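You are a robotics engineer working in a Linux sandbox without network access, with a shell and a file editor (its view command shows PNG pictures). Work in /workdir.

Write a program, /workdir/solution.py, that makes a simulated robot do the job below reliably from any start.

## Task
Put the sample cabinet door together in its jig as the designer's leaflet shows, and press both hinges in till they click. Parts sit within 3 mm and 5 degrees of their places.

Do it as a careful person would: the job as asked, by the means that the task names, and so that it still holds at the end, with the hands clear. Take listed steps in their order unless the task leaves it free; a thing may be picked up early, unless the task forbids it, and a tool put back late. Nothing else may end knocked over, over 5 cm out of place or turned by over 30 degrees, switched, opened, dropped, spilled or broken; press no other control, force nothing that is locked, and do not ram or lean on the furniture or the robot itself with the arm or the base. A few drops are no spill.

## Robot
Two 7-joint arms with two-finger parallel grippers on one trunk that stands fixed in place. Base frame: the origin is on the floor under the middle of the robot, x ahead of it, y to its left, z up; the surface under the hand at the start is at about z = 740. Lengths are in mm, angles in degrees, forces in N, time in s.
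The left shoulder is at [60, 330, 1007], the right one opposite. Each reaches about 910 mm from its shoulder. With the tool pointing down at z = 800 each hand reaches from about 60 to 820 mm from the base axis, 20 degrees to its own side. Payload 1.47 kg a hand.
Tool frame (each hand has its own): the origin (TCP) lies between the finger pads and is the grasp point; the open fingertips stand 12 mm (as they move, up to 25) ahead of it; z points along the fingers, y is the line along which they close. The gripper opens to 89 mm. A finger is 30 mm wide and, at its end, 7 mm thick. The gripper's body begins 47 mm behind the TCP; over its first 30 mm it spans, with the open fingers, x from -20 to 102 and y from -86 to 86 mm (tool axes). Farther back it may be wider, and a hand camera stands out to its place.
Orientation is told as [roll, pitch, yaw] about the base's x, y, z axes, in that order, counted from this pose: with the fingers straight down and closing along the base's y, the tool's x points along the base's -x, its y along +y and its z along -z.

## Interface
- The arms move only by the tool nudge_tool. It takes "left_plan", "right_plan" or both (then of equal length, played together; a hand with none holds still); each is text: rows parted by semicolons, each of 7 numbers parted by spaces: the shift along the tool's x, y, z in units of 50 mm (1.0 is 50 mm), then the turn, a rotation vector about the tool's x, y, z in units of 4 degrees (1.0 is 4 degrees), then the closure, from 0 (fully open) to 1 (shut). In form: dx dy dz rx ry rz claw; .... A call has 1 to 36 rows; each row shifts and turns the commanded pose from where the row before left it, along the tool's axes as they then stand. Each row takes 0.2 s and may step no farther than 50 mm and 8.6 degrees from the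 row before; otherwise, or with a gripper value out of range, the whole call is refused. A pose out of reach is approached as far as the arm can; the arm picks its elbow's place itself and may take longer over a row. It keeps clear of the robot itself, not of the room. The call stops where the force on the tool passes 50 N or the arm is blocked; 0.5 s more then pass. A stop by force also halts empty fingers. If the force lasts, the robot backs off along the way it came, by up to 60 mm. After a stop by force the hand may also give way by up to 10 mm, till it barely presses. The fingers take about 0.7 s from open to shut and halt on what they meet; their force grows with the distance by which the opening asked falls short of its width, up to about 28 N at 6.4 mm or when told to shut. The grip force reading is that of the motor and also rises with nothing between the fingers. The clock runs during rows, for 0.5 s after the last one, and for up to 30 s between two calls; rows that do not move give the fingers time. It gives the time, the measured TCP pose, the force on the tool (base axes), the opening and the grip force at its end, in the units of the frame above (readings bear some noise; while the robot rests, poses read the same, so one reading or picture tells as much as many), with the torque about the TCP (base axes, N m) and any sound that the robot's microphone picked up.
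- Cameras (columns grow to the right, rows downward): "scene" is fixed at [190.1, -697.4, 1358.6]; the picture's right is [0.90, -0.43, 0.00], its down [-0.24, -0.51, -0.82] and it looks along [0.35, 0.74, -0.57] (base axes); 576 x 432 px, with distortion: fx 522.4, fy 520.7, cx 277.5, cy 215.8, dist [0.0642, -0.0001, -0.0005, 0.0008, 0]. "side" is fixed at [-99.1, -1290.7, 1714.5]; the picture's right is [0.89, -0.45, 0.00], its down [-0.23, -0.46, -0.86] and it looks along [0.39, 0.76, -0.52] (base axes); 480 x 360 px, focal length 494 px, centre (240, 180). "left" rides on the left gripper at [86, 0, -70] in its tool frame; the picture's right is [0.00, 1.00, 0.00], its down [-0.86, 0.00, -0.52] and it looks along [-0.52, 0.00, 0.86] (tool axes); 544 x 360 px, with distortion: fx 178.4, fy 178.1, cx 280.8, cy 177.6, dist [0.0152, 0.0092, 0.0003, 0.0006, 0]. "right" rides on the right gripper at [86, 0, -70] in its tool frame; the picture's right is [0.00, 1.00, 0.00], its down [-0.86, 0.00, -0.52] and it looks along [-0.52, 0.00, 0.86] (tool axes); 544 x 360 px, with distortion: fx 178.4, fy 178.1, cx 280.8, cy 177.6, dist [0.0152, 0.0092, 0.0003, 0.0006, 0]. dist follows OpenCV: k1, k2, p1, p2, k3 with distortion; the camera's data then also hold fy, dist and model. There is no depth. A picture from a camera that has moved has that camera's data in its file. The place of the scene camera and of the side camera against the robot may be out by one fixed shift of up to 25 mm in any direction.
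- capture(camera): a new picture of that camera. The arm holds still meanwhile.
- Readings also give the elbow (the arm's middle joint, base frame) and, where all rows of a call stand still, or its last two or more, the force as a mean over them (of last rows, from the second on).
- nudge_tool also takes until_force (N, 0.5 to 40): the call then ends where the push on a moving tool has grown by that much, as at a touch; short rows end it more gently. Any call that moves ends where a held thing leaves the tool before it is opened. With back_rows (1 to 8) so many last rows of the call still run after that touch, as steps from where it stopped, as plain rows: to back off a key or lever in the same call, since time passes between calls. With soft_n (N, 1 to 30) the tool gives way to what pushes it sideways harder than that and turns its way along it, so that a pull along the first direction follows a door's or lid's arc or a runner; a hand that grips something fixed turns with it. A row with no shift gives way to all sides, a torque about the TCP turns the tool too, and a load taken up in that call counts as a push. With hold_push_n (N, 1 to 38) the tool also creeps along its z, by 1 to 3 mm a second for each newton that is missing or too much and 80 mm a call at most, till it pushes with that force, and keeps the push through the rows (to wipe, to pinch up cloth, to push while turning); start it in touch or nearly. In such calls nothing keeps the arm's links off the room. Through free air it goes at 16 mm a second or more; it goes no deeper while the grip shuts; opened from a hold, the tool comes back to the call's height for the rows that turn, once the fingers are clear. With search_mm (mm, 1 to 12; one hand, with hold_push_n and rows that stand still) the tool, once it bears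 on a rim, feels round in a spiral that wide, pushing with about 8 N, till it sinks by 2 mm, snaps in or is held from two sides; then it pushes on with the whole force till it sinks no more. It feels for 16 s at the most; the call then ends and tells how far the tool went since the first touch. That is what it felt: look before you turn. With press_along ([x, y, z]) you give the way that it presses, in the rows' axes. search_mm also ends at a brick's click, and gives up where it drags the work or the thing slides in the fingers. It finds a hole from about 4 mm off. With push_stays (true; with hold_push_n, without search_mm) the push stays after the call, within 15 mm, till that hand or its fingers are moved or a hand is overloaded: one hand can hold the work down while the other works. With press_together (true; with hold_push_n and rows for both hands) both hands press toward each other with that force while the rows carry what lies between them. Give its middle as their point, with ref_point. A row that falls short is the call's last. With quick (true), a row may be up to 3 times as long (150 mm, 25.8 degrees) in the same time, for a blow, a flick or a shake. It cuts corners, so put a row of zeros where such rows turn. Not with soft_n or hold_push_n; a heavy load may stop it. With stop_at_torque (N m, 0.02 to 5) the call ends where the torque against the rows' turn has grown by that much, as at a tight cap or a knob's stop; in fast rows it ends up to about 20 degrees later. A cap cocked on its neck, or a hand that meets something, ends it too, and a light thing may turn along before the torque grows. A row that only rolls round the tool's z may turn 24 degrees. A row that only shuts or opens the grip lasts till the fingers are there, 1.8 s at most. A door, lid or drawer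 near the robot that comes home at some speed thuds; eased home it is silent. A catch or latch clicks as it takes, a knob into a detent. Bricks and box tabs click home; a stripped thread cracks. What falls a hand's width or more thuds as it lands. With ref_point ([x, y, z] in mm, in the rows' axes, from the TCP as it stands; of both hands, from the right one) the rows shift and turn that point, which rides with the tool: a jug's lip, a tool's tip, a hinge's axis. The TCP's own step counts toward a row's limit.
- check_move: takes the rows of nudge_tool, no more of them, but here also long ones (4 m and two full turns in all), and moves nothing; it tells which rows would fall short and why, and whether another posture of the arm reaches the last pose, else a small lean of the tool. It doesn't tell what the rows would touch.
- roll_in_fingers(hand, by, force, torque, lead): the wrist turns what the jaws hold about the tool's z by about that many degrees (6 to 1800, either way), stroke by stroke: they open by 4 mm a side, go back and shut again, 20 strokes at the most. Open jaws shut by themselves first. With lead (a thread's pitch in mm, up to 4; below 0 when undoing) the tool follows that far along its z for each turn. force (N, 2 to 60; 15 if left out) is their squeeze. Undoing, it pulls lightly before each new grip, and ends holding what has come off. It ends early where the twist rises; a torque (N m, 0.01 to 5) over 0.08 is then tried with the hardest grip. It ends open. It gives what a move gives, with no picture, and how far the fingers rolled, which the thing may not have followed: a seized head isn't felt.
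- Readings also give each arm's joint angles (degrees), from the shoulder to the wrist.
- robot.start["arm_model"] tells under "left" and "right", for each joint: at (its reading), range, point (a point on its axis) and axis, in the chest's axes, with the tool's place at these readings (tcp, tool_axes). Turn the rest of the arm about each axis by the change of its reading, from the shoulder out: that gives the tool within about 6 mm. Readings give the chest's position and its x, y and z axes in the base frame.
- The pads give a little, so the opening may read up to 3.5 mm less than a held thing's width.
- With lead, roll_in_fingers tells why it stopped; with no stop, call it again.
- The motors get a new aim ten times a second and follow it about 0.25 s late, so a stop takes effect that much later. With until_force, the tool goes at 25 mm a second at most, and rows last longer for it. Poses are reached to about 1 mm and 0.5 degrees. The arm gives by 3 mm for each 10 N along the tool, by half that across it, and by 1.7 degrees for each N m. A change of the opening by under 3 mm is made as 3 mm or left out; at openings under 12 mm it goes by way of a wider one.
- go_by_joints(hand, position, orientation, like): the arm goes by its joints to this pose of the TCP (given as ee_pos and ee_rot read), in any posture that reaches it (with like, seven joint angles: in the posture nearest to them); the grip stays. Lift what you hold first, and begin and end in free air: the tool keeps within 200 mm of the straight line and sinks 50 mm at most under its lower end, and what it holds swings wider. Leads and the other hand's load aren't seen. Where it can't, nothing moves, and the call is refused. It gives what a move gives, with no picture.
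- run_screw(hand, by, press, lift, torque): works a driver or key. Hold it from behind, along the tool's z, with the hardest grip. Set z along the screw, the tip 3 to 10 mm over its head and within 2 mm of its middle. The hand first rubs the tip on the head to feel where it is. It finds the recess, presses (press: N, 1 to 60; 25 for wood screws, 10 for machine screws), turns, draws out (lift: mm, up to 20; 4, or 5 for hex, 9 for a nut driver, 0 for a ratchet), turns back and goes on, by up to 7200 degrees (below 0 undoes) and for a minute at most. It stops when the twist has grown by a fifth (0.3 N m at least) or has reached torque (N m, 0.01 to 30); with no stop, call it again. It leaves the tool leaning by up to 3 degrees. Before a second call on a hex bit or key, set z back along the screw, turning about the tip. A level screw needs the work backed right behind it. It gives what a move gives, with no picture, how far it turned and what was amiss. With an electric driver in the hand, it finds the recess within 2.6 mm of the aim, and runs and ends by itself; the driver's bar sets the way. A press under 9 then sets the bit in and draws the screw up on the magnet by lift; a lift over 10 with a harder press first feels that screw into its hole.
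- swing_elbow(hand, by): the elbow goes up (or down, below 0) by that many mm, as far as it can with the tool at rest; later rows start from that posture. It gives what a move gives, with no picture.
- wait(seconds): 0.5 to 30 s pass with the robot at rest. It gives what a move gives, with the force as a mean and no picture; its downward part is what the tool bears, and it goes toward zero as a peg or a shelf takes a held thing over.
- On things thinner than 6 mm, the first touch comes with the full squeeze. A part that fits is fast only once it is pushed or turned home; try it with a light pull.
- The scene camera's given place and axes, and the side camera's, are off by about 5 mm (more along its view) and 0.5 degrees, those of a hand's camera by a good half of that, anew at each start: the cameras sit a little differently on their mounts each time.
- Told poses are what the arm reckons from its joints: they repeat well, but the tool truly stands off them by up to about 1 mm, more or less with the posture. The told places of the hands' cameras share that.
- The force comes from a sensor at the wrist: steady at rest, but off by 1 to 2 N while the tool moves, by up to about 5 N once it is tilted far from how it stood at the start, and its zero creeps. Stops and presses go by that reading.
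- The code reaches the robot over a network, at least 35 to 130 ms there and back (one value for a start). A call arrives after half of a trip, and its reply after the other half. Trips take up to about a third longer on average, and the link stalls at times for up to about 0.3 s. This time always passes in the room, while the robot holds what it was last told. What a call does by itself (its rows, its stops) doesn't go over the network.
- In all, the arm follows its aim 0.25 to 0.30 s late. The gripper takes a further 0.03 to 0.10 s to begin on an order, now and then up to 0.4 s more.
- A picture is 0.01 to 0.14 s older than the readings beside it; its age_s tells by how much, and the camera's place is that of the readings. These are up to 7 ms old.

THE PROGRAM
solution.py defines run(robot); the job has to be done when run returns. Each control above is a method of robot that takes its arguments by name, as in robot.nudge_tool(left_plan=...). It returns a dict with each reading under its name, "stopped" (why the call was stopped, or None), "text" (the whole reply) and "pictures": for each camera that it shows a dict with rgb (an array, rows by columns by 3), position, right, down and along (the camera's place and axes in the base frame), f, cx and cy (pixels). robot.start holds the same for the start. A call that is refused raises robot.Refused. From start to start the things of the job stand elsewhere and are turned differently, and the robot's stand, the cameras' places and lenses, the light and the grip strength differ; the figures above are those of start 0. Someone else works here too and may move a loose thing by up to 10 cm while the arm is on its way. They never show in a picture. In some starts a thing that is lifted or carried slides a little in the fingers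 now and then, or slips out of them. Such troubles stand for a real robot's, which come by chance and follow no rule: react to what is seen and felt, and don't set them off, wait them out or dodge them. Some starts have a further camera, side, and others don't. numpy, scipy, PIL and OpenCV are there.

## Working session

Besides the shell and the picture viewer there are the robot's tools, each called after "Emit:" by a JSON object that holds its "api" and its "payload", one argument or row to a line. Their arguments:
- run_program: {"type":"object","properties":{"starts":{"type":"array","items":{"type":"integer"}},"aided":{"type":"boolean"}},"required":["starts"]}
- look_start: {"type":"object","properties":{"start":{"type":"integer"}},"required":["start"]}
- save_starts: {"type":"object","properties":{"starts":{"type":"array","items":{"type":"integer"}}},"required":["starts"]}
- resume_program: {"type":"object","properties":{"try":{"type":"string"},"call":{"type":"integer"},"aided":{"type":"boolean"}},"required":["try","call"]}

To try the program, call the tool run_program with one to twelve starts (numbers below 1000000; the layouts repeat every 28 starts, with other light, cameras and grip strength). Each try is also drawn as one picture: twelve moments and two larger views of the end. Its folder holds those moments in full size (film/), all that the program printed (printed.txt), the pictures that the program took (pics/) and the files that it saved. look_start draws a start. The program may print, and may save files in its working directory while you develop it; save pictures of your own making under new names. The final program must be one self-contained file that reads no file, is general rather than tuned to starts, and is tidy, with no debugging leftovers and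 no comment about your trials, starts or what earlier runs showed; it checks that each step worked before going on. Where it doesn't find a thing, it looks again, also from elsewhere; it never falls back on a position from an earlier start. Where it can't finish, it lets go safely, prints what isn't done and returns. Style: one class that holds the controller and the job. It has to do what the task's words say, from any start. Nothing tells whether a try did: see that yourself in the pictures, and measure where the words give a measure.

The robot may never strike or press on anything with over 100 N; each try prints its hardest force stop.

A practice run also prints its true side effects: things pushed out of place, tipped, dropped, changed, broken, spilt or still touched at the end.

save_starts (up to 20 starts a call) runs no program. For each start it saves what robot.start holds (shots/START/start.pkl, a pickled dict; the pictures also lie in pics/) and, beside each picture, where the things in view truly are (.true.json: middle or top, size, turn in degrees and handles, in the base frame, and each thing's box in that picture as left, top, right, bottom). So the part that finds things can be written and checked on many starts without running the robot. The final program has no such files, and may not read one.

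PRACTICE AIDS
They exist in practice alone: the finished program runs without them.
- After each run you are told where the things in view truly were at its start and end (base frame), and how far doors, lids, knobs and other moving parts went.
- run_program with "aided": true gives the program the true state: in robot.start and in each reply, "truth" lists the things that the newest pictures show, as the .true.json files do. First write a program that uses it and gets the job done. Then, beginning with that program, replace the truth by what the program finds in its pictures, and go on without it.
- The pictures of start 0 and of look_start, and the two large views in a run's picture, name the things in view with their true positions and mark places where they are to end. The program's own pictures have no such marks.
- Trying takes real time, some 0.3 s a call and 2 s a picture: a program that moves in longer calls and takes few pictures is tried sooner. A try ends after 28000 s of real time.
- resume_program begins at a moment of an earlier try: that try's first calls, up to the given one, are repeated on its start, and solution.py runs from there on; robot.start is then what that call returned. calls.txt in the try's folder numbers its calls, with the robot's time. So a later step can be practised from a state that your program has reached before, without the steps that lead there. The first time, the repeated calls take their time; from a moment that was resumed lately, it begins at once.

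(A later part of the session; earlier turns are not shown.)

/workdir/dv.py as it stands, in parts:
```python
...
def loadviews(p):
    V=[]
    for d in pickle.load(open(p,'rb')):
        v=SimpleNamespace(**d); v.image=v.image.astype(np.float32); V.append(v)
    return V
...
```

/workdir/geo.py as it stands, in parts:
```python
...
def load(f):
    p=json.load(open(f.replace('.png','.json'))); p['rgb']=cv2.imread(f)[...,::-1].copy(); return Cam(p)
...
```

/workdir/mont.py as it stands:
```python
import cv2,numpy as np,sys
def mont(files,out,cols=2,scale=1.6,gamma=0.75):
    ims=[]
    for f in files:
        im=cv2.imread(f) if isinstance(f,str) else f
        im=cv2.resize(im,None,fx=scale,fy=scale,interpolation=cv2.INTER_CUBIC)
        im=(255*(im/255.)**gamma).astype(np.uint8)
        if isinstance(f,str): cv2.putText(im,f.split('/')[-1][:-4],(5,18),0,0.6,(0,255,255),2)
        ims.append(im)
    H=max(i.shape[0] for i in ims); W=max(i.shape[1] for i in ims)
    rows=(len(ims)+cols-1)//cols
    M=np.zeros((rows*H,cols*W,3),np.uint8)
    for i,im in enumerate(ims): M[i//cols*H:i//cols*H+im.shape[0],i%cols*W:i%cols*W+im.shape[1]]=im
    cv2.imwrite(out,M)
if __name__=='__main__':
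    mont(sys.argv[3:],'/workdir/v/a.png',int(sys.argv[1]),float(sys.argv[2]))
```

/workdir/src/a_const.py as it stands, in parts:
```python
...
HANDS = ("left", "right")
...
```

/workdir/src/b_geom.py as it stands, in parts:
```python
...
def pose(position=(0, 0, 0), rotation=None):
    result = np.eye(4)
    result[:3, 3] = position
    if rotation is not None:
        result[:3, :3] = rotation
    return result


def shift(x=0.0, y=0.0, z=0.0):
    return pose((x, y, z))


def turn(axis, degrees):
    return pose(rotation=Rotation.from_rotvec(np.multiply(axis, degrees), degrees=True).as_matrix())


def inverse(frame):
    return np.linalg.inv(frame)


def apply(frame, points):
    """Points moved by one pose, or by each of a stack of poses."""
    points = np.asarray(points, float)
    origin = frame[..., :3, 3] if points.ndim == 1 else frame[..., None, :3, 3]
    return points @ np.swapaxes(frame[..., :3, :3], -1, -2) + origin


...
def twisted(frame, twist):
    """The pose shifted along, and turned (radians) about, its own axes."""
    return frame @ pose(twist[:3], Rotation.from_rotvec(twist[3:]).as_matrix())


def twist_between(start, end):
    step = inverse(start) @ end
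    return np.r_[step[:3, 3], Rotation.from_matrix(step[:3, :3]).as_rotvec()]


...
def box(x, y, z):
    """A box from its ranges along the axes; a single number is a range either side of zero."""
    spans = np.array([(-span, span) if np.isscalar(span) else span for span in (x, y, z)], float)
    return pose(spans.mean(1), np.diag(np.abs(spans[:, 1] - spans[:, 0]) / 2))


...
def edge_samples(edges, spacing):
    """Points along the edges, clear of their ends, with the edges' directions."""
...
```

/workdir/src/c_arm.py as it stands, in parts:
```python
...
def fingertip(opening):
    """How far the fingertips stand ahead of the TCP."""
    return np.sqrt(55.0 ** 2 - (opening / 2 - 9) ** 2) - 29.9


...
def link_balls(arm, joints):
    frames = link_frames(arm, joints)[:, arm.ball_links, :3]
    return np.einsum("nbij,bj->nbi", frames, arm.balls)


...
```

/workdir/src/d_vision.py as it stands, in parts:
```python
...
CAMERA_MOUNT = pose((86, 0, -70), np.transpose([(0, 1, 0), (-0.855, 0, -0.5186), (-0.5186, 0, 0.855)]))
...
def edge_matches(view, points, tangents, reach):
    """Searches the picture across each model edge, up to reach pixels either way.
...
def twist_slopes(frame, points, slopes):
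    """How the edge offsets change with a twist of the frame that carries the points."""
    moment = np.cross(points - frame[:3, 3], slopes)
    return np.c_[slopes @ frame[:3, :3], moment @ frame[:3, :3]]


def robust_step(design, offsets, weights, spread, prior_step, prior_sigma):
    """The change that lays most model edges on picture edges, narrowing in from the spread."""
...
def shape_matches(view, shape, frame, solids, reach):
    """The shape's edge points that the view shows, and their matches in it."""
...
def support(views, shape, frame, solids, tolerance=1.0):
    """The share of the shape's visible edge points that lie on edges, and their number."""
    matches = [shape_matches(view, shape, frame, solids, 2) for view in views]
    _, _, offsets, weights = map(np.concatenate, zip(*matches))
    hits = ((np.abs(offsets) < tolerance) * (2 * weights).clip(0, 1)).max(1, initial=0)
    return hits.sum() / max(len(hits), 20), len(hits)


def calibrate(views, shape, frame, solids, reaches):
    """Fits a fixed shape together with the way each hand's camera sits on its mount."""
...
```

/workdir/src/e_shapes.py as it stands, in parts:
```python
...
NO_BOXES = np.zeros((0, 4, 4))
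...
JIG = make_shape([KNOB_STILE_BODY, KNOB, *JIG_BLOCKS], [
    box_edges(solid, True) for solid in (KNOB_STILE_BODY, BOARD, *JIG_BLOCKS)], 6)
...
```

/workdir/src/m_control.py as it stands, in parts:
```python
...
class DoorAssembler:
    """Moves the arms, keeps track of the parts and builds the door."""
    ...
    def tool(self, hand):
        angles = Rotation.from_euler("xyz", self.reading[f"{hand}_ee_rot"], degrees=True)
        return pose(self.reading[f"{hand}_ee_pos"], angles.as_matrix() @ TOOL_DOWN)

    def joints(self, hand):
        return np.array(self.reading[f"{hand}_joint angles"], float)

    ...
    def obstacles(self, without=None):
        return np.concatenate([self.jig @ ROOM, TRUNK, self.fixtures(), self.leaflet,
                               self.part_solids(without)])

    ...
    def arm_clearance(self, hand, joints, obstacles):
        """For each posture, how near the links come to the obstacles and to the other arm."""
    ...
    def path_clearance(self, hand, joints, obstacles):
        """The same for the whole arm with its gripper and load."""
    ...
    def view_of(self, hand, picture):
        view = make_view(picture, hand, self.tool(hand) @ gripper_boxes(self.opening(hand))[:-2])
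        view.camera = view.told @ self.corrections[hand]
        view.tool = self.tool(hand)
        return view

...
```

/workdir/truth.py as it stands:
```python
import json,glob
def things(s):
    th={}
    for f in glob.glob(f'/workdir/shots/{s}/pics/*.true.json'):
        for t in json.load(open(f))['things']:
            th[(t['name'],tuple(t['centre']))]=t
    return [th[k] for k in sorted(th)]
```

Emit:
{"api": "run_program", "payload": {
  "starts": [0,1,2,3,4,5,6,7,8,9,10,11],
  "aided": true
}}

```text
start 0: the program ran to its end; ended at 34 s after 28 calls; force stops 0; side effects: none; picture: runs/008_start0/film.png
truly, at the start (base frame, mm): end rail middle [760.0, -153.0, 760.0], turned 153.0 degrees; middle rail middle [749.0, -63.0, 760.0], turned 85.0 degrees; end rail middle [570.0, -304.0, 760.0], turned -171.0 degrees; beadboard slat middle [485.0, 330.0, 769.0], turned -90.0 degrees; beadboard slat middle [593.0, 330.0, 769.0], turned -90.0 degrees; beadboard slat middle [755.0, 330.0, 769.0], turned -90.0 degrees; beadboard slat middle [539.0, 330.0, 769.0], turned -90.0 degrees; beadboard slat middle [647.0, 330.0, 769.0], turned -90.0 degrees; beadboard slat middle [701.0, 330.0, 769.0], turned -90.0 degrees; hinge stile middle [480.0, -7.0, 771.0], turned -99.0 degrees; barrel hinge middle [677.0, -102.0, 756.0], turned -145.0 degrees; barrel hinge middle [662.0, -266.0, 756.0], turned 55.0 degrees; knob stile middle [600.0, 20.0, 771.0], turned -90.0 degrees; door kit board middle [625.0, 20.0, 756.0], turned -90.0 degrees
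truly, at the end (base frame, mm): end rail middle [760.0, -153.0, 760.0], turned 153.0 degrees; middle rail middle [749.0, -63.0, 760.0], turned 85.0 degrees; end rail middle [570.0, -304.0, 760.0], turned -171.0 degrees; beadboard slat middle [485.0, 330.0, 769.0], turned -90.0 degrees; beadboard slat middle [593.0, 330.0, 769.0], turned -90.0 degrees; beadboard slat middle [755.0, 330.0, 769.0], turned -90.0 degrees; beadboard slat middle [539.0, 330.0, 769.0], turned -90.0 degrees; beadboard slat middle [647.0, 330.0, 769.0], turned -90.0 degrees; beadboard slat middle [701.0, 330.0, 769.0], turned -90.0 degrees; hinge stile middle [480.0, -7.0, 771.0], turned -99.0 degrees; barrel hinge middle [677.0, -102.0, 756.0], turned -145.0 degrees; barrel hinge middle [662.0, -266.0, 756.0], turned 55.0 degrees; knob stile middle [600.0, 20.0, 771.0], turned -90.0 degrees; door kit board middle [625.0, 20.0, 756.0], turned -90.0 degrees; door leaflet middle [943.0, 3.0, 873.0], turned -89.0 degrees
truly, parts that move: drink can ring pull turns from 0 (shut) to 100 (open) degrees: -0 at the start, -0 to -0 on the way, -0 at the end

start 1: the program ran to its end; ended at 30 s after 29 calls; force stops 0; side effects: none; picture: runs/008_start1/film.png
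truly, at the start (base frame, mm): end rail middle [478.0, -377.0, 759.0], turned 55.0 degrees; middle rail middle [745.0, -18.0, 760.0], turned 132.0 degrees; end rail middle [487.0, -189.0, 771.0], turned -119.0 degrees; beadboard slat middle [485.0, 330.0, 769.0], turned -90.0 degrees; beadboard slat middle [593.0, 330.0, 769.0], turned -90.0 degrees; beadboard slat middle [755.0, 330.0, 769.0], turned -90.0 degrees; beadboard slat middle [539.0, 330.0, 769.0], turned -90.0 degrees; beadboard slat middle [647.0, 330.0, 769.0], turned -90.0 degrees; beadboard slat middle [701.0, 330.0, 769.0], turned -90.0 degrees; hinge stile middle [539.0, 32.0, 771.0], turned 89.0 degrees; barrel hinge middle [670.0, -145.0, 756.0], turned 133.0 degrees; barrel hinge middle [452.0, -196.0, 756.0], turned 154.0 degrees; knob stile middle [600.0, 20.0, 771.0], turned -90.0 degrees; door kit board middle [625.0, 20.0, 756.0], turned -90.0 degrees
truly, at the end (base frame, mm): end rail middle [478.0, -377.0, 759.0], turned 55.0 degrees; middle rail middle [745.0, -18.0, 760.0], turned 132.0 degrees; end rail middle [487.0, -189.0, 771.0], turned -119.0 degrees; beadboard slat middle [485.0, 330.0, 769.0], turned -90.0 degrees; beadboard slat middle [593.0, 330.0, 769.0], turned -90.0 degrees; beadboard slat middle [755.0, 330.0, 769.0], turned -90.0 degrees; beadboard slat middle [539.0, 330.0, 769.0], turned -90.0 degrees; beadboard slat middle [647.0, 330.0, 769.0], turned -90.0 degrees; beadboard slat middle [701.0, 330.0, 769.0], turned -90.0 degrees; hinge stile middle [539.0, 32.0, 771.0], turned 89.0 degrees; barrel hinge middle [670.0, -145.0, 756.0], turned 133.0 degrees; barrel hinge middle [452.0, -196.0, 756.0], turned 154.0 degrees; knob stile middle [600.0, 20.0,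 771.0], turned -90.0 degrees; door kit board middle [625.0, 20.0, 756.0], turned -90.0 degrees; door leaflet middle [947.0, 93.0, 873.0], turned -91.0 degrees
truly, parts that move: drink can ring pull turns from 0 (shut) to 100 (open) degrees: -0 at the start, -0 to -0 on the way, -0 at the end

start 2: the program ran to its end; ended at 38 s after 32 calls; force stops 0; side effects: none; picture: runs/008_start2/film.png
truly, at the start (base frame, mm): end rail middle [646.0, -187.0, 791.0], turned -129.0 degrees; middle rail middle [510.0, -300.0, 780.0], turned -95.0 degrees; end rail middle [753.0, -121.0, 760.0], turned 154.0 degrees; beadboard slat middle [485.0, 280.0, 769.0], turned -90.0 degrees; beadboard slat middle [593.0, 280.0, 769.0], turned -90.0 degrees; beadboard slat middle [755.0, 280.0, 769.0], turned -90.0 degrees; beadboard slat middle [539.0, 280.0, 769.0], turned -90.0 degrees; beadboard slat middle [647.0, 280.0, 769.0], turned -90.0 degrees; beadboard slat middle [701.0, 280.0, 769.0], turned -90.0 degrees; hinge stile middle [495.0, -30.0, 771.0], turned -89.0 degrees; barrel hinge middle [481.0, -306.0, 756.0], turned 175.0 degrees; barrel hinge middle [747.0, -343.0, 756.0], turned 129.0 degrees; knob stile middle [600.0, -30.0, 771.0], turned -90.0 degrees; door kit board middle [625.0, -30.0, 756.0], turned -90.0 degrees
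truly, at the end (base frame, mm): end rail middle [646.0, -187.0, 791.0], turned -129.0 degrees; middle rail middle [510.0, -300.0, 780.0], turned -95.0 degrees; end rail middle [753.0, -121.0, 760.0], turned 154.0 degrees; beadboard slat middle [485.0, 280.0, 769.0], turned -90.0 degrees; beadboard slat middle [593.0, 280.0, 769.0], turned -90.0 degrees; beadboard slat middle [755.0, 280.0, 769.0], turned -90.0 degrees; beadboard slat middle [539.0, 280.0, 769.0], turned -90.0 degrees; beadboard slat middle [647.0, 280.0, 769.0], turned -90.0 degrees; beadboard slat middle [701.0, 280.0, 769.0], turned -90.0 degrees; hinge stile middle [495.0, -30.0, 771.0], turned -89.0 degrees; barrel hinge middle [481.0, -306.0, 756.0], turned 175.0 degrees; barrel hinge middle [747.0, -343.0, 756.0], turned 129.0 degrees; knob stile middle [600.0, -30.0, 771.0], turned -90.0 degrees; door kit board middle [625.0, -30.0, 756.0], turned -90.0 degrees; door leaflet middle [939.0, 51.0, 873.0], turned -90.0 degrees
truly, parts that move: drink can ring pull turns from 0 (shut) to 100 (open) degrees: -0 at the start, -0 to -0 on the way, -0 at the end

start 3: the program ran to its end; ended at 36 s after 33 calls; force stops 0; side effects: none; picture: runs/008_start3/film.png
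truly, at the start (base frame, mm): end rail middle [801.0, -250.0, 760.0], turned 17.0 degrees; middle rail middle [559.0, -300.0, 760.0], turned 18.0 degrees; end rail middle [798.0, -82.0, 760.0], turned -5.0 degrees; beadboard slat middle [485.0, 280.0, 769.0], turned -90.0 degrees; beadboard slat middle [593.0, 280.0, 769.0], turned -90.0 degrees; beadboard slat middle [755.0, 280.0, 769.0], turned -90.0 degrees; beadboard slat middle [539.0, 280.0, 769.0], turned -90.0 degrees; beadboard slat middle [647.0, 280.0, 769.0], turned -90.0 degrees; beadboard slat middle [701.0, 280.0, 769.0], turned -90.0 degrees; hinge stile middle [495.0, -30.0, 771.0], turned -89.0 degrees; barrel hinge middle [538.0, -458.0, 747.0], turned 55.0 degrees; barrel hinge middle [724.0, -381.0, 756.0], turned 128.0 degrees; knob stile middle [600.0, -30.0, 771.0], turned -90.0 degrees; door kit board middle [625.0, -30.0, 756.0], turned -90.0 degrees
truly, at the end (base frame, mm): end rail middle [801.0, -250.0, 760.0], turned 17.0 degrees; middle rail middle [559.0, -300.0, 760.0], turned 18.0 degrees; end rail middle [798.0, -82.0, 760.0], turned -5.0 degrees; beadboard slat middle [485.0, 280.0, 769.0], turned -90.0 degrees; beadboard slat middle [593.0, 280.0, 769.0], turned -90.0 degrees; beadboard slat middle [755.0, 280.0, 769.0], turned -90.0 degrees; beadboard slat middle [539.0, 280.0, 769.0], turned -90.0 degrees; beadboard slat middle [647.0, 280.0, 769.0], turned -90.0 degrees; beadboard slat middle [701.0, 280.0, 769.0], turned -90.0 degrees; hinge stile middle [495.0, -30.0, 771.0], turned -89.0 degrees; barrel hinge middle [538.0, -458.0, 747.0], turned 55.0 degrees; barrel hinge middle [724.0, -381.0, 756.0], turned 128.0 degrees; knob stile middle [600.0, -30.0, 771.0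], turned -90.0 degrees; door kit board middle [625.0, -30.0, 756.0], turned -90.0 degrees; door leaflet middle [951.0, 8.0, 873.0], turned -91.0 degrees
truly, parts that move: drink can ring pull turns from 0 (shut) to 100 (open) degrees: -0 at the start, -0 to -0 on the way, -0 at the end

start 4: the program ran to its end; ended at 31 s after 27 calls; force stops 0; side effects: none; picture: runs/008_start4/film.png
truly, at the start (base frame, mm): end rail middle [652.0, -324.0, 760.0], turned 75.0 degrees; middle rail middle [679.0, -41.0, 760.0], turned 118.0 degrees; end rail middle [686.0, -243.0, 760.0], turned -144.0 degrees; beadboard slat middle [385.0, 330.0, 769.0], turned -90.0 degrees; beadboard slat middle [493.0, 330.0, 769.0], turned -90.0 degrees; beadboard slat middle [655.0, 330.0, 769.0], turned -90.0 degrees; beadboard slat middle [439.0, 330.0, 769.0], turned -90.0 degrees; beadboard slat middle [547.0, 330.0, 769.0], turned -90.0 degrees; beadboard slat middle [601.0, 330.0, 769.0], turned -90.0 degrees; hinge stile middle [395.0, 20.0, 771.0], turned -89.0 degrees; barrel hinge middle [408.0, -381.0, 747.0], turned 178.0 degrees; barrel hinge middle [599.0, -40.0, 756.0], turned -73.0 degrees; knob stile middle [500.0, 20.0, 771.0], turned -90.0 degrees; door kit board middle [525.0, 20.0, 756.0], turned -90.0 degrees
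truly, at the end (base frame, mm): end rail middle [652.0, -324.0, 760.0], turned 75.0 degrees; middle rail middle [679.0, -41.0, 760.0], turned 118.0 degrees; end rail middle [686.0, -243.0, 760.0], turned -144.0 degrees; beadboard slat middle [385.0, 330.0, 769.0], turned -90.0 degrees; beadboard slat middle [493.0, 330.0, 769.0], turned -90.0 degrees; beadboard slat middle [655.0, 330.0, 769.0], turned -90.0 degrees; beadboard slat middle [439.0, 330.0, 769.0], turned -90.0 degrees; beadboard slat middle [547.0, 330.0, 769.0], turned -90.0 degrees; beadboard slat middle [601.0, 330.0, 769.0], turned -90.0 degrees; hinge stile middle [395.0, 20.0, 771.0], turned -89.0 degrees; barrel hinge middle [408.0, -381.0, 747.0], turned 178.0 degrees; barrel hinge middle [599.0, -40.0, 756.0], turned -73.0 degrees; knob stile middle [500.0, 20.0, 771.0], turned -90.0 degrees; door kit board middle [525.0, 20.0, 756.0], turned -90.0 degrees; door leaflet middle [854.0, 36.0, 873.0], turned -90.0 degrees

start 5: the program ran to its end; ended at 30 s after 28 calls; force stops 0; side effects: none; picture: runs/008_start5/film.png
truly, at the start (base frame, mm): end rail middle [380.0, -183.0, 757.0], turned 160.0 degrees; middle rail middle [743.0, -49.0, 760.0], turned 172.0 degrees; end rail middle [710.0, -293.0, 760.0], turned 12.0 degrees; beadboard slat middle [435.0, 330.0, 769.0], turned -90.0 degrees; beadboard slat middle [543.0, 330.0, 769.0], turned -90.0 degrees; beadboard slat middle [705.0, 330.0, 769.0], turned -90.0 degrees; beadboard slat middle [489.0, 330.0, 769.0], turned -90.0 degrees; beadboard slat middle [597.0, 330.0, 769.0], turned -90.0 degrees; beadboard slat middle [651.0, 330.0, 769.0], turned -90.0 degrees; hinge stile middle [445.0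, 20.0, 771.0], turned -89.0 degrees; barrel hinge middle [676.0, -361.0, 756.0], turned 173.0 degrees; barrel hinge middle [554.0, -368.0, 756.0], turned 21.0 degrees; knob stile middle [550.0, 20.0, 771.0], turned -90.0 degrees; door kit board middle [575.0, 20.0, 756.0], turned -90.0 degrees
truly, at the end (base frame, mm): end rail middle [380.0, -183.0, 757.0], turned 160.0 degrees; middle rail middle [743.0, -49.0, 760.0], turned 172.0 degrees; end rail middle [710.0, -293.0, 760.0], turned 12.0 degrees; beadboard slat middle [435.0, 330.0, 769.0], turned -90.0 degrees; beadboard slat middle [543.0, 330.0, 769.0], turned -90.0 degrees; beadboard slat middle [705.0, 330.0, 769.0], turned -90.0 degrees; beadboard slat middle [489.0, 330.0, 769.0], turned -90.0 degrees; beadboard slat middle [597.0, 330.0, 769.0], turned -90.0 degrees; beadboard slat middle [651.0, 330.0, 769.0], turned -90.0 degrees; hinge stile middle [445.0, 20.0, 771.0], turned -89.0 degrees; barrel hinge middle [676.0, -361.0, 756.0], turned 173.0 degrees; barrel hinge middle [554.0, -368.0, 756.0], turned 21.0 degrees; knob stile middle [550.0, 20.0, 771.0], turned -90.0 degrees; door kit board middle [575.0, 20.0, 756.0], turned -90.0 degrees; door leaflet middle [892.0, 93.0, 873.0], turned -90.0 degrees
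truly, parts that move: drink can ring pull turns from 0 (shut) to 100 (open) degrees: -0 at the start, -0 to -0 on the way, -0 at the end

start 6: the program ran to its end; ended at 31 s after 27 calls; force stops 0; side effects: none; picture: runs/008_start6/film.png
truly, at the start (base frame, mm): end rail middle [512.0, -364.0, 771.0], turned -103.0 degrees; middle rail middle [685.0, -103.0, 760.0], turned -96.0 degrees; end rail middle [712.0, -222.0, 760.0], turned 26.0 degrees; beadboard slat middle [435.0, 330.0, 769.0], turned -90.0 degrees; beadboard slat middle [543.0, 330.0, 769.0], turned -90.0 degrees; beadboard slat middle [705.0, 330.0, 769.0], turned -90.0 degrees; beadboard slat middle [489.0, 330.0, 769.0], turned -90.0 degrees; beadboard slat middle [597.0, 330.0, 769.0], turned -90.0 degrees; beadboard slat middle [651.0, 330.0, 769.0], turned -90.0 degrees; hinge stile middle [445.0, 20.0, 771.0], turned -89.0 degrees; barrel hinge middle [721.0, -315.0, 756.0], turned -112.0 degrees; barrel hinge middle [643.0, -381.0, 747.0], turned -94.0 degrees; knob stile middle [550.0, 20.0, 771.0], turned -90.0 degrees; door kit board middle [575.0, 20.0, 756.0], turned -90.0 degrees
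truly, at the end (base frame, mm): end rail middle [512.0, -364.0, 771.0], turned -103.0 degrees; middle rail middle [685.0, -103.0, 760.0], turned -96.0 degrees; end rail middle [712.0, -222.0, 760.0], turned 26.0 degrees; beadboard slat middle [435.0, 330.0, 769.0], turned -90.0 degrees; beadboard slat middle [543.0, 330.0, 769.0], turned -90.0 degrees; beadboard slat middle [705.0, 330.0, 769.0], turned -90.0 degrees; beadboard slat middle [489.0, 330.0, 769.0], turned -90.0 degrees; beadboard slat middle [597.0, 330.0, 769.0], turned -90.0 degrees; beadboard slat middle [651.0, 330.0, 769.0], turned -90.0 degrees; hinge stile middle [445.0, 20.0, 771.0], turned -89.0 degrees; barrel hinge middle [721.0, -315.0, 756.0], turned -112.0 degrees; barrel hinge middle [643.0, -381.0, 747.0], turned -94.0 degrees; knob stile middle [550.0, 20.0, 771.0], turned -90.0 degrees; door kit board middle [575.0, 20.0, 756.0], turned -90.0 degrees; door leaflet middle [904.0, 46.0, 873.0], turned -91.0 degrees
truly, parts that move: drink can ring pull turns from 0 (shut) to 100 (open) degrees: -0 at the start, -0 to -0 on the way, -0 at the end

start 7: the program ran to its end; ended at 38 s after 28 calls; force stops 0; side effects: none; picture: runs/008_start7/film.png
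truly, at the start (base frame, mm): end rail middle [674.0, -153.0, 760.0], turned 173.0 degrees; middle rail middle [593.0, -128.0, 799.0], turned -89.0 degrees; end rail middle [735.0, -301.0, 760.0], turned 142.0 degrees; beadboard slat middle [435.0, 330.0, 769.0], turned -90.0 degrees; beadboard slat middle [543.0, 330.0, 769.0], turned -90.0 degrees; beadboard slat middle [705.0, 330.0, 769.0], turned -90.0 degrees; beadboard slat middle [489.0, 330.0, 769.0], turned -90.0 degrees; beadboard slat middle [597.0, 330.0, 769.0], turned -90.0 degrees; beadboard slat middle [651.0, 330.0, 769.0], turned -90.0 degrees; hinge stile middle [445.0, 20.0, 771.0], turned -89.0 degrees; barrel hinge middle [547.0, -286.0, 756.0], turned 148.0 degrees; barrel hinge middle [680.0, -56.0, 756.0], turned 148.0 degrees; knob stile middle [550.0, 20.0, 771.0], turned -90.0 degrees; door kit board middle [575.0, 20.0, 756.0], turned -90.0 degrees
truly, at the end (base frame, mm): end rail middle [674.0, -153.0, 760.0], turned 173.0 degrees; middle rail middle [593.0, -128.0, 799.0], turned -89.0 degrees; end rail middle [735.0, -301.0, 760.0], turned 142.0 degrees; beadboard slat middle [435.0, 330.0, 769.0], turned -90.0 degrees; beadboard slat middle [543.0, 330.0, 769.0], turned -90.0 degrees; beadboard slat middle [705.0, 330.0, 769.0], turned -90.0 degrees; beadboard slat middle [489.0, 330.0, 769.0], turned -90.0 degrees; beadboard slat middle [597.0, 330.0, 769.0], turned -90.0 degrees; beadboard slat middle [651.0, 330.0, 769.0], turned -90.0 degrees; hinge stile middle [445.0, 20.0, 771.0], turned -89.0 degrees; barrel hinge middle [547.0, -286.0, 756.0], turned 148.0 degrees; barrel hinge middle [680.0, -56.0, 756.0], turned 148.0 degrees; knob stile middle [550.0, 20.0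, 771.0], turned -90.0 degrees; door kit board middle [575.0, 20.0, 756.0], turned -90.0 degrees; door leaflet middle [888.0, 30.0, 873.0], turned -85.0 degrees
truly, parts that move: drink can ring pull turns from 0 (shut) to 100 (open) degrees: -0 at the start, -0 to -0 on the way, -0 at the end

start 8: the program ran to its end; ended at 30 s after 28 calls; force stops 0; side effects: none; picture: runs/008_start8/film.png
truly, at the start (base frame, mm): end rail middle [618.0, -165.0, 773.0], turned -90.0 degrees; middle rail middle [466.0, -313.0, 760.0], turned 35.0 degrees; end rail middle [542.0, -210.0, 780.0], turned -106.0 degrees; beadboard slat middle [485.0, 380.0, 769.0], turned -90.0 degrees; beadboard slat middle [593.0, 380.0, 769.0], turned -90.0 degrees; beadboard slat middle [755.0, 380.0, 769.0], turned -90.0 degrees; beadboard slat middle [539.0, 380.0, 769.0], turned -90.0 degrees; beadboard slat middle [647.0, 380.0, 769.0], turned -90.0 degrees; beadboard slat middle [701.0, 380.0, 769.0], turned -90.0 degrees; hinge stile middle [495.0, 70.0, 771.0], turned -89.0 degrees; barrel hinge middle [725.0, -60.0, 756.0], turned -65.0 degrees; barrel hinge middle [775.0, -246.0, 756.0], turned -168.0 degrees; knob stile middle [600.0, 70.0, 771.0], turned -90.0 degrees; door kit board middle [625.0, 70.0, 756.0], turned -90.0 degrees
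truly, at the end (base frame, mm): end rail middle [618.0, -165.0, 773.0], turned -90.0 degrees; middle rail middle [466.0, -313.0, 760.0], turned 35.0 degrees; end rail middle [542.0, -210.0, 780.0], turned -106.0 degrees; beadboard slat middle [485.0, 380.0, 769.0], turned -90.0 degrees; beadboard slat middle [593.0, 380.0, 769.0], turned -90.0 degrees; beadboard slat middle [755.0, 380.0, 769.0], turned -90.0 degrees; beadboard slat middle [539.0, 380.0, 769.0], turned -90.0 degrees; beadboard slat middle [647.0, 380.0, 769.0], turned -90.0 degrees; beadboard slat middle [701.0, 380.0, 769.0], turned -90.0 degrees; hinge stile middle [495.0, 70.0, 771.0], turned -89.0 degrees; barrel hinge middle [725.0, -60.0, 756.0], turned -65.0 degrees; barrel hinge middle [775.0, -246.0, 756.0], turned -168.0 degrees; knob stile middle [600.0, 70.0, 771.0], turned -90.0 degrees; door kit board middle [625.0, 70.0, 756.0], turned -90.0 degrees; door leaflet middle [948.0, 66.0, 873.0], turned -89.0 degrees
truly, parts that move: drink can ring pull turns from 0 (shut) to 100 (open) degrees: -0 at the start, -0 to -0 on the way, -0 at the end

start 9: the program ran to its end; ended at 32 s after 27 calls; force stops 0; side effects: none; picture: runs/008_start9/film.png
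truly, at the start (base frame, mm): end rail middle [690.0, -260.0, 760.0], turned 70.0 degrees; middle rail middle [649.0, -160.0, 760.0], turned 15.0 degrees; end rail middle [700.0, -103.0, 760.0], turned -3.0 degrees; beadboard slat middle [385.0, 280.0, 769.0], turned -90.0 degrees; beadboard slat middle [493.0, 280.0, 769.0], turned -90.0 degrees; beadboard slat middle [655.0, 280.0, 769.0], turned -90.0 degrees; beadboard slat middle [439.0, 280.0, 769.0], turned -90.0 degrees; beadboard slat middle [547.0, 280.0, 769.0], turned -90.0 degrees; beadboard slat middle [601.0, 280.0, 769.0], turned -90.0 degrees; hinge stile middle [395.0, -30.0, 771.0], turned -89.0 degrees; barrel hinge middle [582.0, -311.0, 756.0], turned -20.0 degrees; barrel hinge middle [351.0, -332.0, 756.0], turned 36.0 degrees; knob stile middle [500.0, -30.0, 771.0], turned -90.0 degrees; door kit board middle [525.0, -30.0, 756.0], turned -90.0 degrees
truly, at the end (base frame, mm): end rail middle [690.0, -260.0, 760.0], turned 70.0 degrees; middle rail middle [649.0, -160.0, 760.0], turned 15.0 degrees; end rail middle [700.0, -103.0, 760.0], turned -3.0 degrees; beadboard slat middle [385.0, 280.0, 769.0], turned -90.0 degrees; beadboard slat middle [493.0, 280.0, 769.0], turned -90.0 degrees; beadboard slat middle [655.0, 280.0, 769.0], turned -90.0 degrees; beadboard slat middle [439.0, 280.0, 769.0], turned -90.0 degrees; beadboard slat middle [547.0, 280.0, 769.0], turned -90.0 degrees; beadboard slat middle [601.0, 280.0, 769.0], turned -90.0 degrees; hinge stile middle [395.0, -30.0, 771.0], turned -89.0 degrees; barrel hinge middle [582.0, -311.0, 756.0], turned -20.0 degrees; barrel hinge middle [351.0, -332.0, 756.0], turned 36.0 degrees; knob stile middle [500.0, -30.0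, 771.0], turned -90.0 degrees; door kit board middle [525.0, -30.0, 756.0], turned -90.0 degrees; door leaflet middle [844.0, -45.0, 873.0], turned -89.0 degrees
truly, parts that move: drink can ring pull turns from 0 (shut) to 100 (open) degrees: -0 at the start, -0 to -0 on the way, -0 at the end

start 10: the program ran to its end; ended at 30 s after 24 calls; force stops 0; side effects: none; picture: runs/008_start10/film.png
truly, at the start (base frame, mm): end rail middle [691.0, -200.0, 760.0], turned -24.0 degrees; middle rail middle [581.0, -218.0, 768.0], turned -29.0 degrees; end rail middle [562.0, -137.0, 786.0], turned 101.0 degrees; beadboard slat middle [385.0, 280.0, 769.0], turned -90.0 degrees; beadboard slat middle [493.0, 280.0, 769.0], turned -90.0 degrees; beadboard slat middle [655.0, 280.0, 769.0], turned -90.0 degrees; beadboard slat middle [439.0, 280.0, 769.0], turned -90.0 degrees; beadboard slat middle [547.0, 280.0, 769.0], turned -90.0 degrees; beadboard slat middle [601.0, 280.0, 769.0], turned -90.0 degrees; hinge stile middle [395.0, -30.0, 771.0], turned -89.0 degrees; barrel hinge middle [606.0, -230.0, 756.0], turned 13.0 degrees; barrel hinge middle [330.0, -147.0, 751.0], turned -145.0 degrees; knob stile middle [500.0, -30.0, 771.0], turned -90.0 degrees; door kit board middle [525.0, -30.0, 756.0], turned -90.0 degrees
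truly, at the end (base frame, mm): end rail middle [691.0, -200.0, 760.0], turned -24.0 degrees; middle rail middle [581.0, -218.0, 768.0], turned -29.0 degrees; end rail middle [562.0, -137.0, 786.0], turned 101.0 degrees; beadboard slat middle [385.0, 280.0, 769.0], turned -90.0 degrees; beadboard slat middle [493.0, 280.0, 769.0], turned -90.0 degrees; beadboard slat middle [655.0, 280.0, 769.0], turned -90.0 degrees; beadboard slat middle [439.0, 280.0, 769.0], turned -90.0 degrees; beadboard slat middle [547.0, 280.0, 769.0], turned -90.0 degrees; beadboard slat middle [601.0, 280.0, 769.0], turned -90.0 degrees; hinge stile middle [395.0, -30.0, 771.0], turned -89.0 degrees; barrel hinge middle [606.0, -230.0, 756.0], turned 13.0 degrees; barrel hinge middle [330.0, -147.0, 751.0], turned -145.0 degrees; knob stile middle [500.0, -30.0, 771.0], turned -90.0 degrees; door kit board middle [525.0, -30.0, 756.0], turned -90.0 degrees; door leaflet middle [853.0, -33.0, 873.0], turned -89.0 degrees
truly, parts that move: drink can ring pull turns from 0 (shut) to 100 (open) degrees: -0 at the start, -0 to -0 on the way, -0 at the end
[True, True, False, False, False, True, True, True, True, True, True, True, True, True]

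start 11: the program ran to its end; ended at 33 s after 30 calls; force stops 0; side effects: none; picture: runs/008_start11/film.png
truly, at the start (base frame, mm): end rail middle [731.0, -125.0, 760.0], turned 154.0 degrees; middle rail middle [785.0, -200.0, 760.0], turned -10.0 degrees; end rail middle [690.0, -422.0, 760.0], turned 121.0 degrees; beadboard slat middle [485.0, 280.0, 769.0], turned -90.0 degrees; beadboard slat middle [593.0, 280.0, 769.0], turned -90.0 degrees; beadboard slat middle [755.0, 280.0, 769.0], turned -90.0 degrees; beadboard slat middle [539.0, 280.0, 769.0], turned -90.0 degrees; beadboard slat middle [647.0, 280.0, 769.0], turned -90.0 degrees; beadboard slat middle [701.0, 280.0, 769.0], turned -90.0 degrees; hinge stile middle [504.0, -9.0, 771.0], turned 79.0 degrees; barrel hinge middle [721.0, -355.0, 756.0], turned -45.0 degrees; barrel hinge middle [658.0, -322.0, 756.0], turned 134.0 degrees; knob stile middle [600.0, -30.0, 771.0], turned -90.0 degrees; door kit board middle [625.0, -30.0, 756.0], turned -90.0 degrees
truly, at the end (base frame, mm): end rail middle [731.0, -125.0, 760.0], turned 154.0 degrees; middle rail middle [785.0, -200.0, 760.0], turned -10.0 degrees; end rail middle [690.0, -422.0, 760.0], turned 121.0 degrees; beadboard slat middle [485.0, 280.0, 769.0], turned -90.0 degrees; beadboard slat middle [593.0, 280.0, 769.0], turned -90.0 degrees; beadboard slat middle [755.0, 280.0, 769.0], turned -90.0 degrees; beadboard slat middle [539.0, 280.0, 769.0], turned -90.0 degrees; beadboard slat middle [647.0, 280.0, 769.0], turned -90.0 degrees; beadboard slat middle [701.0, 280.0, 769.0], turned -90.0 degrees; hinge stile middle [504.0, -9.0, 771.0], turned 79.0 degrees; barrel hinge middle [721.0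, -355.0, 756.0], turned -45.0 degrees; barrel hinge middle [658.0, -322.0, 756.0], turned 134.0 degrees; knob stile middle [600.0, -30.0, 771.0], turned -90.0 degrees; door kit board middle [625.0, -30.0, 756.0], turned -90.0 degrees; door leaflet middle [943.0, -57.0, 873.0], turned -91.0 degrees
```

```bash
cd /workdir; head -8 runs/008_start10/trace.txt | cut -c1-250; grep -h refused runs/008_*/trace.txt | cut -c1-200 | sort | uniq -c | sort -rn | head; python3 - <<'EOF'
import pickle,numpy as np
for s in range(28):
    d=pickle.load(open(f'shots/{s}/start.pkl','rb')); print(s,np.round(d['left_ee_pos']),np.round(d['right_ee_pos']),np.round(d['chest position']),end=' | ' if s%2==0 else '\n')
EOF
```

```text
#1 t3/3 go_by left  p[515.2, 15.3, 915.6] F[-0.4, 0.1, -0.1] o88.9 [ 34  18   0 102   0  60 125] dq 1
#2 capture left
#3 t4/4 go_by left  p[515.4, 15.0, 976.1] F[-0.2, -0.2, 0.9] o88.9 [ 34  16   1  96   0  68 125] dq 0
#4 t6/5 go_by left  p[369.8, 176.1, 1628.2] F[0.0, 0.9, -0.1] o88.9 [ -4 -25  12  63  19  65 112] dq 1
#5 t7/7 go_by left  p[415.6, 202.5, 1371.4] F[-0.2, 0.6, 0.3] o88.9 [ -4 -31  12  92  13  81 104] dq 1
#6 t9/8 go_by left  p[329.9, 259.7, 1140.1] F[-0.2, 0.3, 0.1] o88.9 [ -4 -37  11 120   7  97  96] dq 1
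#7 t10/8 go_by left  p[330.0, 259.8, 1080.2] F[-0.2, -0.2, -0.2] o88.9 [ -3 -40  12 132   8  88  95] dq 1
#8 t12/9 go_by right  p[614.2, -162.4, 954.7] F[0.0, 0.4, -0.1] o88.9 [  18   22   -2   91    1   68 -134] dq 2
0 [ 378.  266. 1099.] [ 446. -124. 1044.] [   0.    0. 1007.] | 1 [ 449.  290. 1040.] [ 435. -157. 1026.] [  -0.    0. 1007.]
2 [ 388.  252. 1056.] [ 453.  -95. 1050.] [  -0.   -0. 1007.] | 3 [ 424.  186. 1042.] [ 452. -102. 1010.] [   0.   -0. 1007.]
4 [ 349.  177. 1103.] [ 387.  -59. 1066.] [  -0.   -0. 1007.] | 5 [ 382.  262. 1092.] [ 387.  -62. 1064.] [  -0.   -0. 1007.]
6 [ 386.  256. 1058.] [ 453.  -94. 1010.] [  -0.   -0. 1007.] | 7 [ 414.  338. 1039.] [ 448. -118. 1055.] [  -0.    0. 1007.]
8 [ 384.  258. 1062.] [ 388.  -52. 1089.] [   0.    0. 1007.] | 9 [ 421.  192. 1016.] [ 370. -130. 1088.] [   0.    0. 1007.]
10 [ 555.  369. 1013.] [ 443. -135. 1035.] [  -0.    0. 1007.] | 11 [ 414.  207. 1039.] [ 444. -132. 1047.] [   0.    0. 1007.]
12 [ 406.  296. 1027.] [ 385.  -74. 1096.] [  -0.   -0. 1007.] | 13 [ 371.  278. 1088.] [ 453.  -93. 1006.] [  -0.    0. 1007.]
14 [ 402.  230. 1088.] [ 383.  -83. 1078.] [  -0.   -0. 1007.] | 15 [ 447.  478. 1030.] [ 388.  -52. 1074.] [   0.    0. 1007.]
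16 [ 424.  185. 1018.] [ 451. -104. 1008.] [  -0.    0. 1007.] | 17 [ 355.  165. 1092.] [ 441. -143. 1019.] [  -0.   -0. 1007.]
18 [ 434.  311. 1010.] [ 389.  -41. 1067.] [   0.   -0. 1007.] | 19 [ 385.  257. 1058.] [ 384.  -78. 1079.] [  -0.   -0. 1007.]
20 [ 389.  250. 1082.] [ 459.  -60. 1041.] [   0.    0. 1007.] | 21 [ 364.  286. 1105.] [ 461.  -48. 1014.] [  -0.   -0. 1007.]
22 [ 400.  234. 1069.] [ 423. -186. 1061.] [   0.   -0. 1007.] | 23 [ 354.  298. 1111.] [ 387.  -62. 1096.] [   0.   -0. 1007.]
24 [ 377.  269. 1091.] [ 443. -132. 1043.] [  -0.   -0. 1007.] | 25 [ 424.  186. 1073.] [ 377. -106. 1105.] [  -0.    0. 1007.]
26 [ 393.  244. 1100.] [ 370. -128. 1099.] [   0.   -0. 1007.] | 27 [ 401.  230. 1069.] [ 435. -157. 1066.] [  -0.    0. 1007.]
```

```bash
cd /workdir && python3 - <<'EOF'
import pickle,numpy as np
for s in (10,15,7,18,1,12):
    d=pickle.load(open(f'shots/{s}/start.pkl','rb')); print(s,np.round(d['left_ee_rot']),np.round(d['left_joint angles']),np.round(d['left_elbow']),np.round(d['right_ee_rot']),np.round(d['right_joint angles']))
print(np.array(d['arm_model']['left']['range']).T)
EOF
cat >> dv.py <<'EOF'
class Fake:
    class Refused(Exception): pass
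    def __init__(s,n): s.start=pickle.load(open(f'/workdir/shots/{n}/start.pkl','rb'))
def truejig(s):
    K=[t for t in things(s%28) if t['name']=='knob stile'][0]['centre']; return shift(K[0]+15,K[1],749)
EOF
cat > t1.py <<'EOF'
exec(open('dv.py').read())
A=DoorAssembler(Fake(10)); A.jig=truejig(10)
A.leaflet=np.array([A.jig@shift(235,0,-9)@turn(Y,28)@box((0,20),260,(0,320)),A.jig@box((-240,240),(-450,400),(0,100))])
print(A.path_clearance('left',A.joints('left')[None],A.obstacles()),A.arm_clearance('left',A.joints('left')[None],A.obstacles()))
print(link_balls(A.arms['left'],A.joints('left')[None])[0].round())
EOF
python3 t1.py
```

```text
10 [0. 0. 0.] [  0.   4.  -5. 105.   0.  71. 175.] [ 132.  334. 1296.] [0. 0. 0.] [  55.  -11.  -26.  116.   -5.   74. -149.]
15 [0. 0. 0.] [-27. -13.   6. 120.   1.  73. 158.] [  51.  320. 1304.] [0. 0. 0.] [  36.   -9.    4.  109.    1.   80. -140.]
7 [0. 0. 0.] [-59. -37.  44. 127.  25.  82. 154.] [  16.  185. 1263.] [0. 0. 0.] [  42.   -8.  -12.  110.   -2.   77. -150.]
18 [0. 0. 0.] [-57. -33.  48. 128.  25.  76. 161.] [  22.  201. 1272.] [0. 0. 0.] [  37.   -8.    4.  109.    0.   79. -139.]
1 [ 0. -0. -0.] [  51.  -23.  -38.  122.  -14.   76. -161.] [  39.  408. 1293.] [ 0.  0. -0.] [  83.  -21.  -50.  120.  -17.   75. -141.]
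12 [0. 0. 0.] [  40.  -30.  -28.  131.  -14.   76. -161.] [  -4.  415. 1285.] [0. 0. 0.] [  38.  -12.    0.  109.    0.   84. -142.]
[[-175. -116. -175.   -3. -175.  -95. -175.]
 [ 175.  118.  175.  181.  175.  178.  175.]]
[14.2] [14.2]
[[  60.  330.  807.]
 [  60.  330.  907.]
 [  60.  330. 1007.]
 [  60.  260. 1007.]
 [  65.  260. 1097.]
 [  69.  320. 1147.]
 [  73.  330. 1207.]
 [ 126.  279. 1253.]
 [ 136.  279. 1296.]
 [ 131.  344. 1296.]
 [ 125.  412. 1297.]
 [ 186.  417. 1315.]
 [ 252.  414. 1335.]
 [ 272.  345. 1330.]
 [ 342.  351. 1306.]
 [ 390.  401. 1288.]
 [ 432.  417. 1274.]
 [ 475.  418. 1260.]
 [ 480.  358. 1260.]
 [ 520.  366. 1260.]
 [ 555.  369. 1270.]
 [ 555.  369. 1215.]
 [ 555.  369. 1175.]]
```

```bash
cd /workdir && cat > t1.py <<'EOF'
exec(open('dv.py').read())
def calib_fixed(V,J,reaches=(8,6,6,4,4,3,2,2,2)):
    C={}
    for h in HANDS:
        c=np.eye(4); W=[v for v in V if v.hand==h]
        for reach in reaches:
            rows=[]
            for v in W:
                v.camera=v.told@c
                p,s,o,w=shape_matches(v,JIG,J,NO_BOXES,reach); rows.append((-twist_slopes(v.camera,p,s),o,w))
            c=twisted(c,robust_step(*map(np.concatenate,zip(*rows)),reach/2,twist_between(c,np.eye(4)),np.array([3]*3+[.006]*3)))
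        for v in W: v.camera=v.told@c
        C[h]=c
    return C
gap=44.4; tip=fingertip(88.8); print(tip)
LINES={'A':((-14.5,gap,tip-32),(-14.5,gap,tip-4),X),'B':((-11,gap,tip-1.5),(11,gap,tip-1.5),Z),'C':((14,gap+2.5,tip-1),(14,gap+6,tip-1),Z),
 'D':((15,gap+7,tip-10),(15,gap+7,tip-3),Y),'E':((12,gap+10,tip-34),(12,gap+10,tip-14),Y)}
out={k:[] for k in LINES}; Cs=[]
for s in range(12):
    V=loadviews(f'runs/008_start{s}/views.pkl'); J=truejig(s)
    C=calib_fixed(V,J)
    for h in HANDS:
        tw=twist_between(np.eye(4),C[h]); Cs.append(np.r_[tw[:3],np.degrees(tw[3:])])
        if sum(v.hand==h for v in V)<4: continue
        for k,(a,b,d) in LINES.items():
            r=[]
            for side in (-1,1):
                m=np.array([1,side,1]); P,T=edge_samples(np.array([[a,b]])*m,1.5); rows=[]
                for v in V:
                    if v.hand!=h: continue
                    sl,o,w=edge_matches(v,apply(v.tool,P),T@v.tool[:3,:3].T,4); rows.append(((sl@(v.tool[:3,:3]@(d*m)))[:,None],o[:,:1],w[:,:1]))
                r.append(robust_step(*map(np.concatenate,zip(*rows)),2,np.zeros(1),np.array([5.]))[0])
            out[k].append(r)
Cs=np.array(Cs); print('mean',Cs.mean(0),'std',Cs.std(0))
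for k in out:
    a=np.array(out[k]); print(k,'median',np.median(a,0),'std',a.std(0),'sym std',a.mean(1).std().round(2),'L',a[0::2].mean(0),'R',a[1::2].mean(0))
v=V[3]; print((inverse(v.tool)@v.told).round(3))
EOF
python3 t1.py
```

```text
12.193229859444145
mean [-0.1   0.53 -0.88 -0.04  0.09 -0.02] std [2.06 2.05 3.   0.22 0.17 0.18]
A median [-0.07  0.89] std [0.83 0.78] sym std 0.54 L [0.03 0.73] R [0.23 1.  ]
B median [-0.47 -0.79] std [0.62 0.76] sym std 0.41 L [-0.76 -1.03] R [-0.5  -0.86]
C median [-0.03  0.11] std [0.64 0.63] sym std 0.61 L [-0.21 -0.15] R [0.25 0.24]
D median [0.59 0.77] std [0.51 0.35] sym std 0.29 L [0.44 0.9 ] R [0.62 0.8 ]
E median [0.63 0.95] std [0.53 0.38] sym std 0.34 L [0.52 0.98] R [0.71 0.93]
[[  0.    -0.86  -0.52  85.5 ]
 [  1.    -0.     0.     0.33]
 [ -0.    -0.52   0.86 -70.  ]
 [  0.     0.     0.     1.  ]]
```

```bash
cd /workdir && cat > t1.py <<'EOF'
exec(open('dv.py').read())
for s in (0,1,2):
    V=loadviews(f'runs/008_start{s}/views.pkl')
    for h in HANDS:
        a=np.array([twist_between(CAMERA_MOUNT,inverse(v.tool)@v.told) for v in V if v.hand==h]); a[:,3:]=np.degrees(a[:,3:])
        print(h,a.mean(0).round(3),a.std(0).round(3))
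print(open('runs/008_start0/pics/000_left.json').read())
import os
f=sorted(glob.glob('runs/008_start0/pics/*_right.json'))[3]; print(open(f).read()[:700])
EOF
python3 t1.py
```

```text
left [-0.01 -0.02 -0.34  0.07 -0.06  0.04] [0.5  0.48 0.38 0.08 0.06 0.08]
right [-0.48 -0.29  0.39  0.09 -0.01 -0.01] [0.64 0.35 0.36 0.11 0.06 0.04]
left [-0.08 -0.03 -0.54  0.14 -0.04  0.07] [0.78 0.46 0.29 0.04 0.06 0.04]
right [-0.33 -0.66  0.29  0.1  -0.03  0.03] [0.8  0.64 0.38 0.06 0.08 0.09]
left [ 0.    0.1  -0.21  0.11 -0.02  0.01] [0.56 0.43 0.28 0.06 0.07 0.03]
right [ 0.04 -0.4   0.32  0.08  0.02  0.01] [0.56 0.19 0.25 0.07 0.05 0.04]
{"position": [293.0, 266.7, 1169.5], "right": [0.0011, 1.0, -0.0011], "down": [0.8546, -0.0004, 0.5194], "along": [0.5194, -0.0015, -0.8546], "f": 178.4, "cx": 280.8, "cy": 177.6, "fy": 178.1, "dist": [0.0152, 0.0092, 0.0003, 0.0006, 0], "model": "radial", "age_s": 0.029}
{"position": [427.4, -244.5, 1017.8], "right": [0.4977, 0.8673, -0.0034], "down": [0.7414, -0.4235, 0.5205], "along": [0.4501, -0.2616, -0.8538], "f": 178.4, "cx": 280.8, "cy": 177.6, "fy": 178.1, "dist": [0.0152, 0.0092, 0.0003, 0.0006, 0], "model": "radial", "age_s": 0.026}
```

```bash
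cd /workdir && cat > t1.py <<'EOF'
exec(open('dv.py').read())
R=[]
for s in range(28):
    A=DoorAssembler(Fake(s))
    for h in HANDS:
        v=A.view_of(h,A.robot.start['pictures'][h]); a=twist_between(CAMERA_MOUNT,inverse(v.tool)@v.told); R.append(np.r_[a[:3],np.degrees(a[3:])])
R=np.array(R); np.set_printoptions(precision=4); print(R[0::2].mean(0),R[1::2].mean(0),R.std(0)); print(twisted(CAMERA_MOUNT,np.r_[R.mean(0)[:3],np.radians(R.mean(0)[3:])]))
print(A.robot.start['left_ee_pos'],A.robot.start['left_ee_rot'],A.robot.start['pictures']['left']['position'],A.robot.start['pictures']['left']['down'])
EOF
python3 t1.py
```

```text
[ 0.2934 -0.0054 -0.3875  0.098  -0.019  -0.0003] [-0.2957 -0.4246  0.3478  0.0989 -0.0121 -0.0067] [0.6021 0.5525 0.5154 0.0687 0.0503 0.0634]
[[ -0.0001  -0.8559  -0.5171  86.1941]
 [  1.       0.0001  -0.0003  -0.0012]
 [  0.0003  -0.5171   0.8559 -69.9055]
 [  0.       0.       0.       1.    ]]
[401.3, 229.5, 1069.1] [0.0, 0.1, -0.1] [ 315.9  230.  1139.5] [ 0.857  -0.0019  0.5154]
```

```bash
cd /workdir && cat > t1.py <<'EOF'
exec(open('dv.py').read())
M=pose((86.2,0,-69.9),np.transpose([(0,1,0),(-0.8559,0,-0.5171),(-0.5171,0,0.8559)]))
for s in range(8):
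    V=loadviews(f'runs/008_start{s}/views.pkl'); T=[v.told for v in V]; r=[]
    for mix in (-1,0,1,2):
        for v,t in zip(V,T): v.told=twisted(t,mix*twist_between(t,v.tool@M))
        J,C=calibrate(V,JIG,truejig(s),NO_BOXES,(8,6,6,4,4,3,3,2,2,2))
        r.append((round(support(V,JIG,J,NO_BOXES,.3)[0],3),(J[:3,3]-truejig(s)[:3,3]).round(1)))
    print(s,*r)
EOF
python3 t1.py
```

```text
0 (0.371, array([ 1.3, -1.3, -5.5])) (0.533, array([ 0.7, -0.8, -3.8])) (0.532, array([ 0.1, -0.4, -1.8])) (0.406, array([-0.5, -0. ,  0.8]))
1 (0.332, array([-0.3,  0.8, -5.1])) (0.514, array([ 0. ,  0.4, -3.1])) (0.547, array([ 0.4, -0.1, -1.5])) (0.405, array([ 0.7, -0.1,  0.5]))
2 (0.468, array([ 1.3, -0.6, -1.2])) (0.538, array([ 0.7, -0.3, -1.2])) (0.523, array([ 0.1, -0.2, -0.9])) (0.435, array([-0.5,  0.2, -0.8]))
3 (0.303, array([ 0.8,  0.5, -0.5])) (0.386, array([ 0.5, -0. , -0.5])) (0.513, array([ 0.1, -0.5, -0. ])) (0.454, array([-0.3, -0.9,  0.8]))
4 (0.525, array([ 0.7, -2.1, -1.1])) (0.622, array([ 0.3, -0.9, -1.6])) (0.652, array([-0. , -0. , -1.2])) (0.521, array([-0.4,  0.8, -1. ]))
5 (0.358, array([-0.3, -1.3, -3. ])) (0.477, array([-0.2, -0.7, -3.5])) (0.607, array([-0.1,  0.1, -3.1])) (0.501, array([ 0.3,  0.6, -2.3]))
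6 (0.326, array([-0.5,  1.2,  4.3])) (0.434, array([-0. ,  0.7,  3.7])) (0.466, array([0.3, 0.3, 2.1])) (0.422, array([ 0.7, -0.2,  1.4]))
7 (0.422, array([ 1. , -1.9, -0.6])) (0.552, array([ 0.5, -1. , -1.2])) (0.56, array([-0.1, -0.2, -1.4])) (0.425, array([-0.6,  0.2, -1.3]))
```

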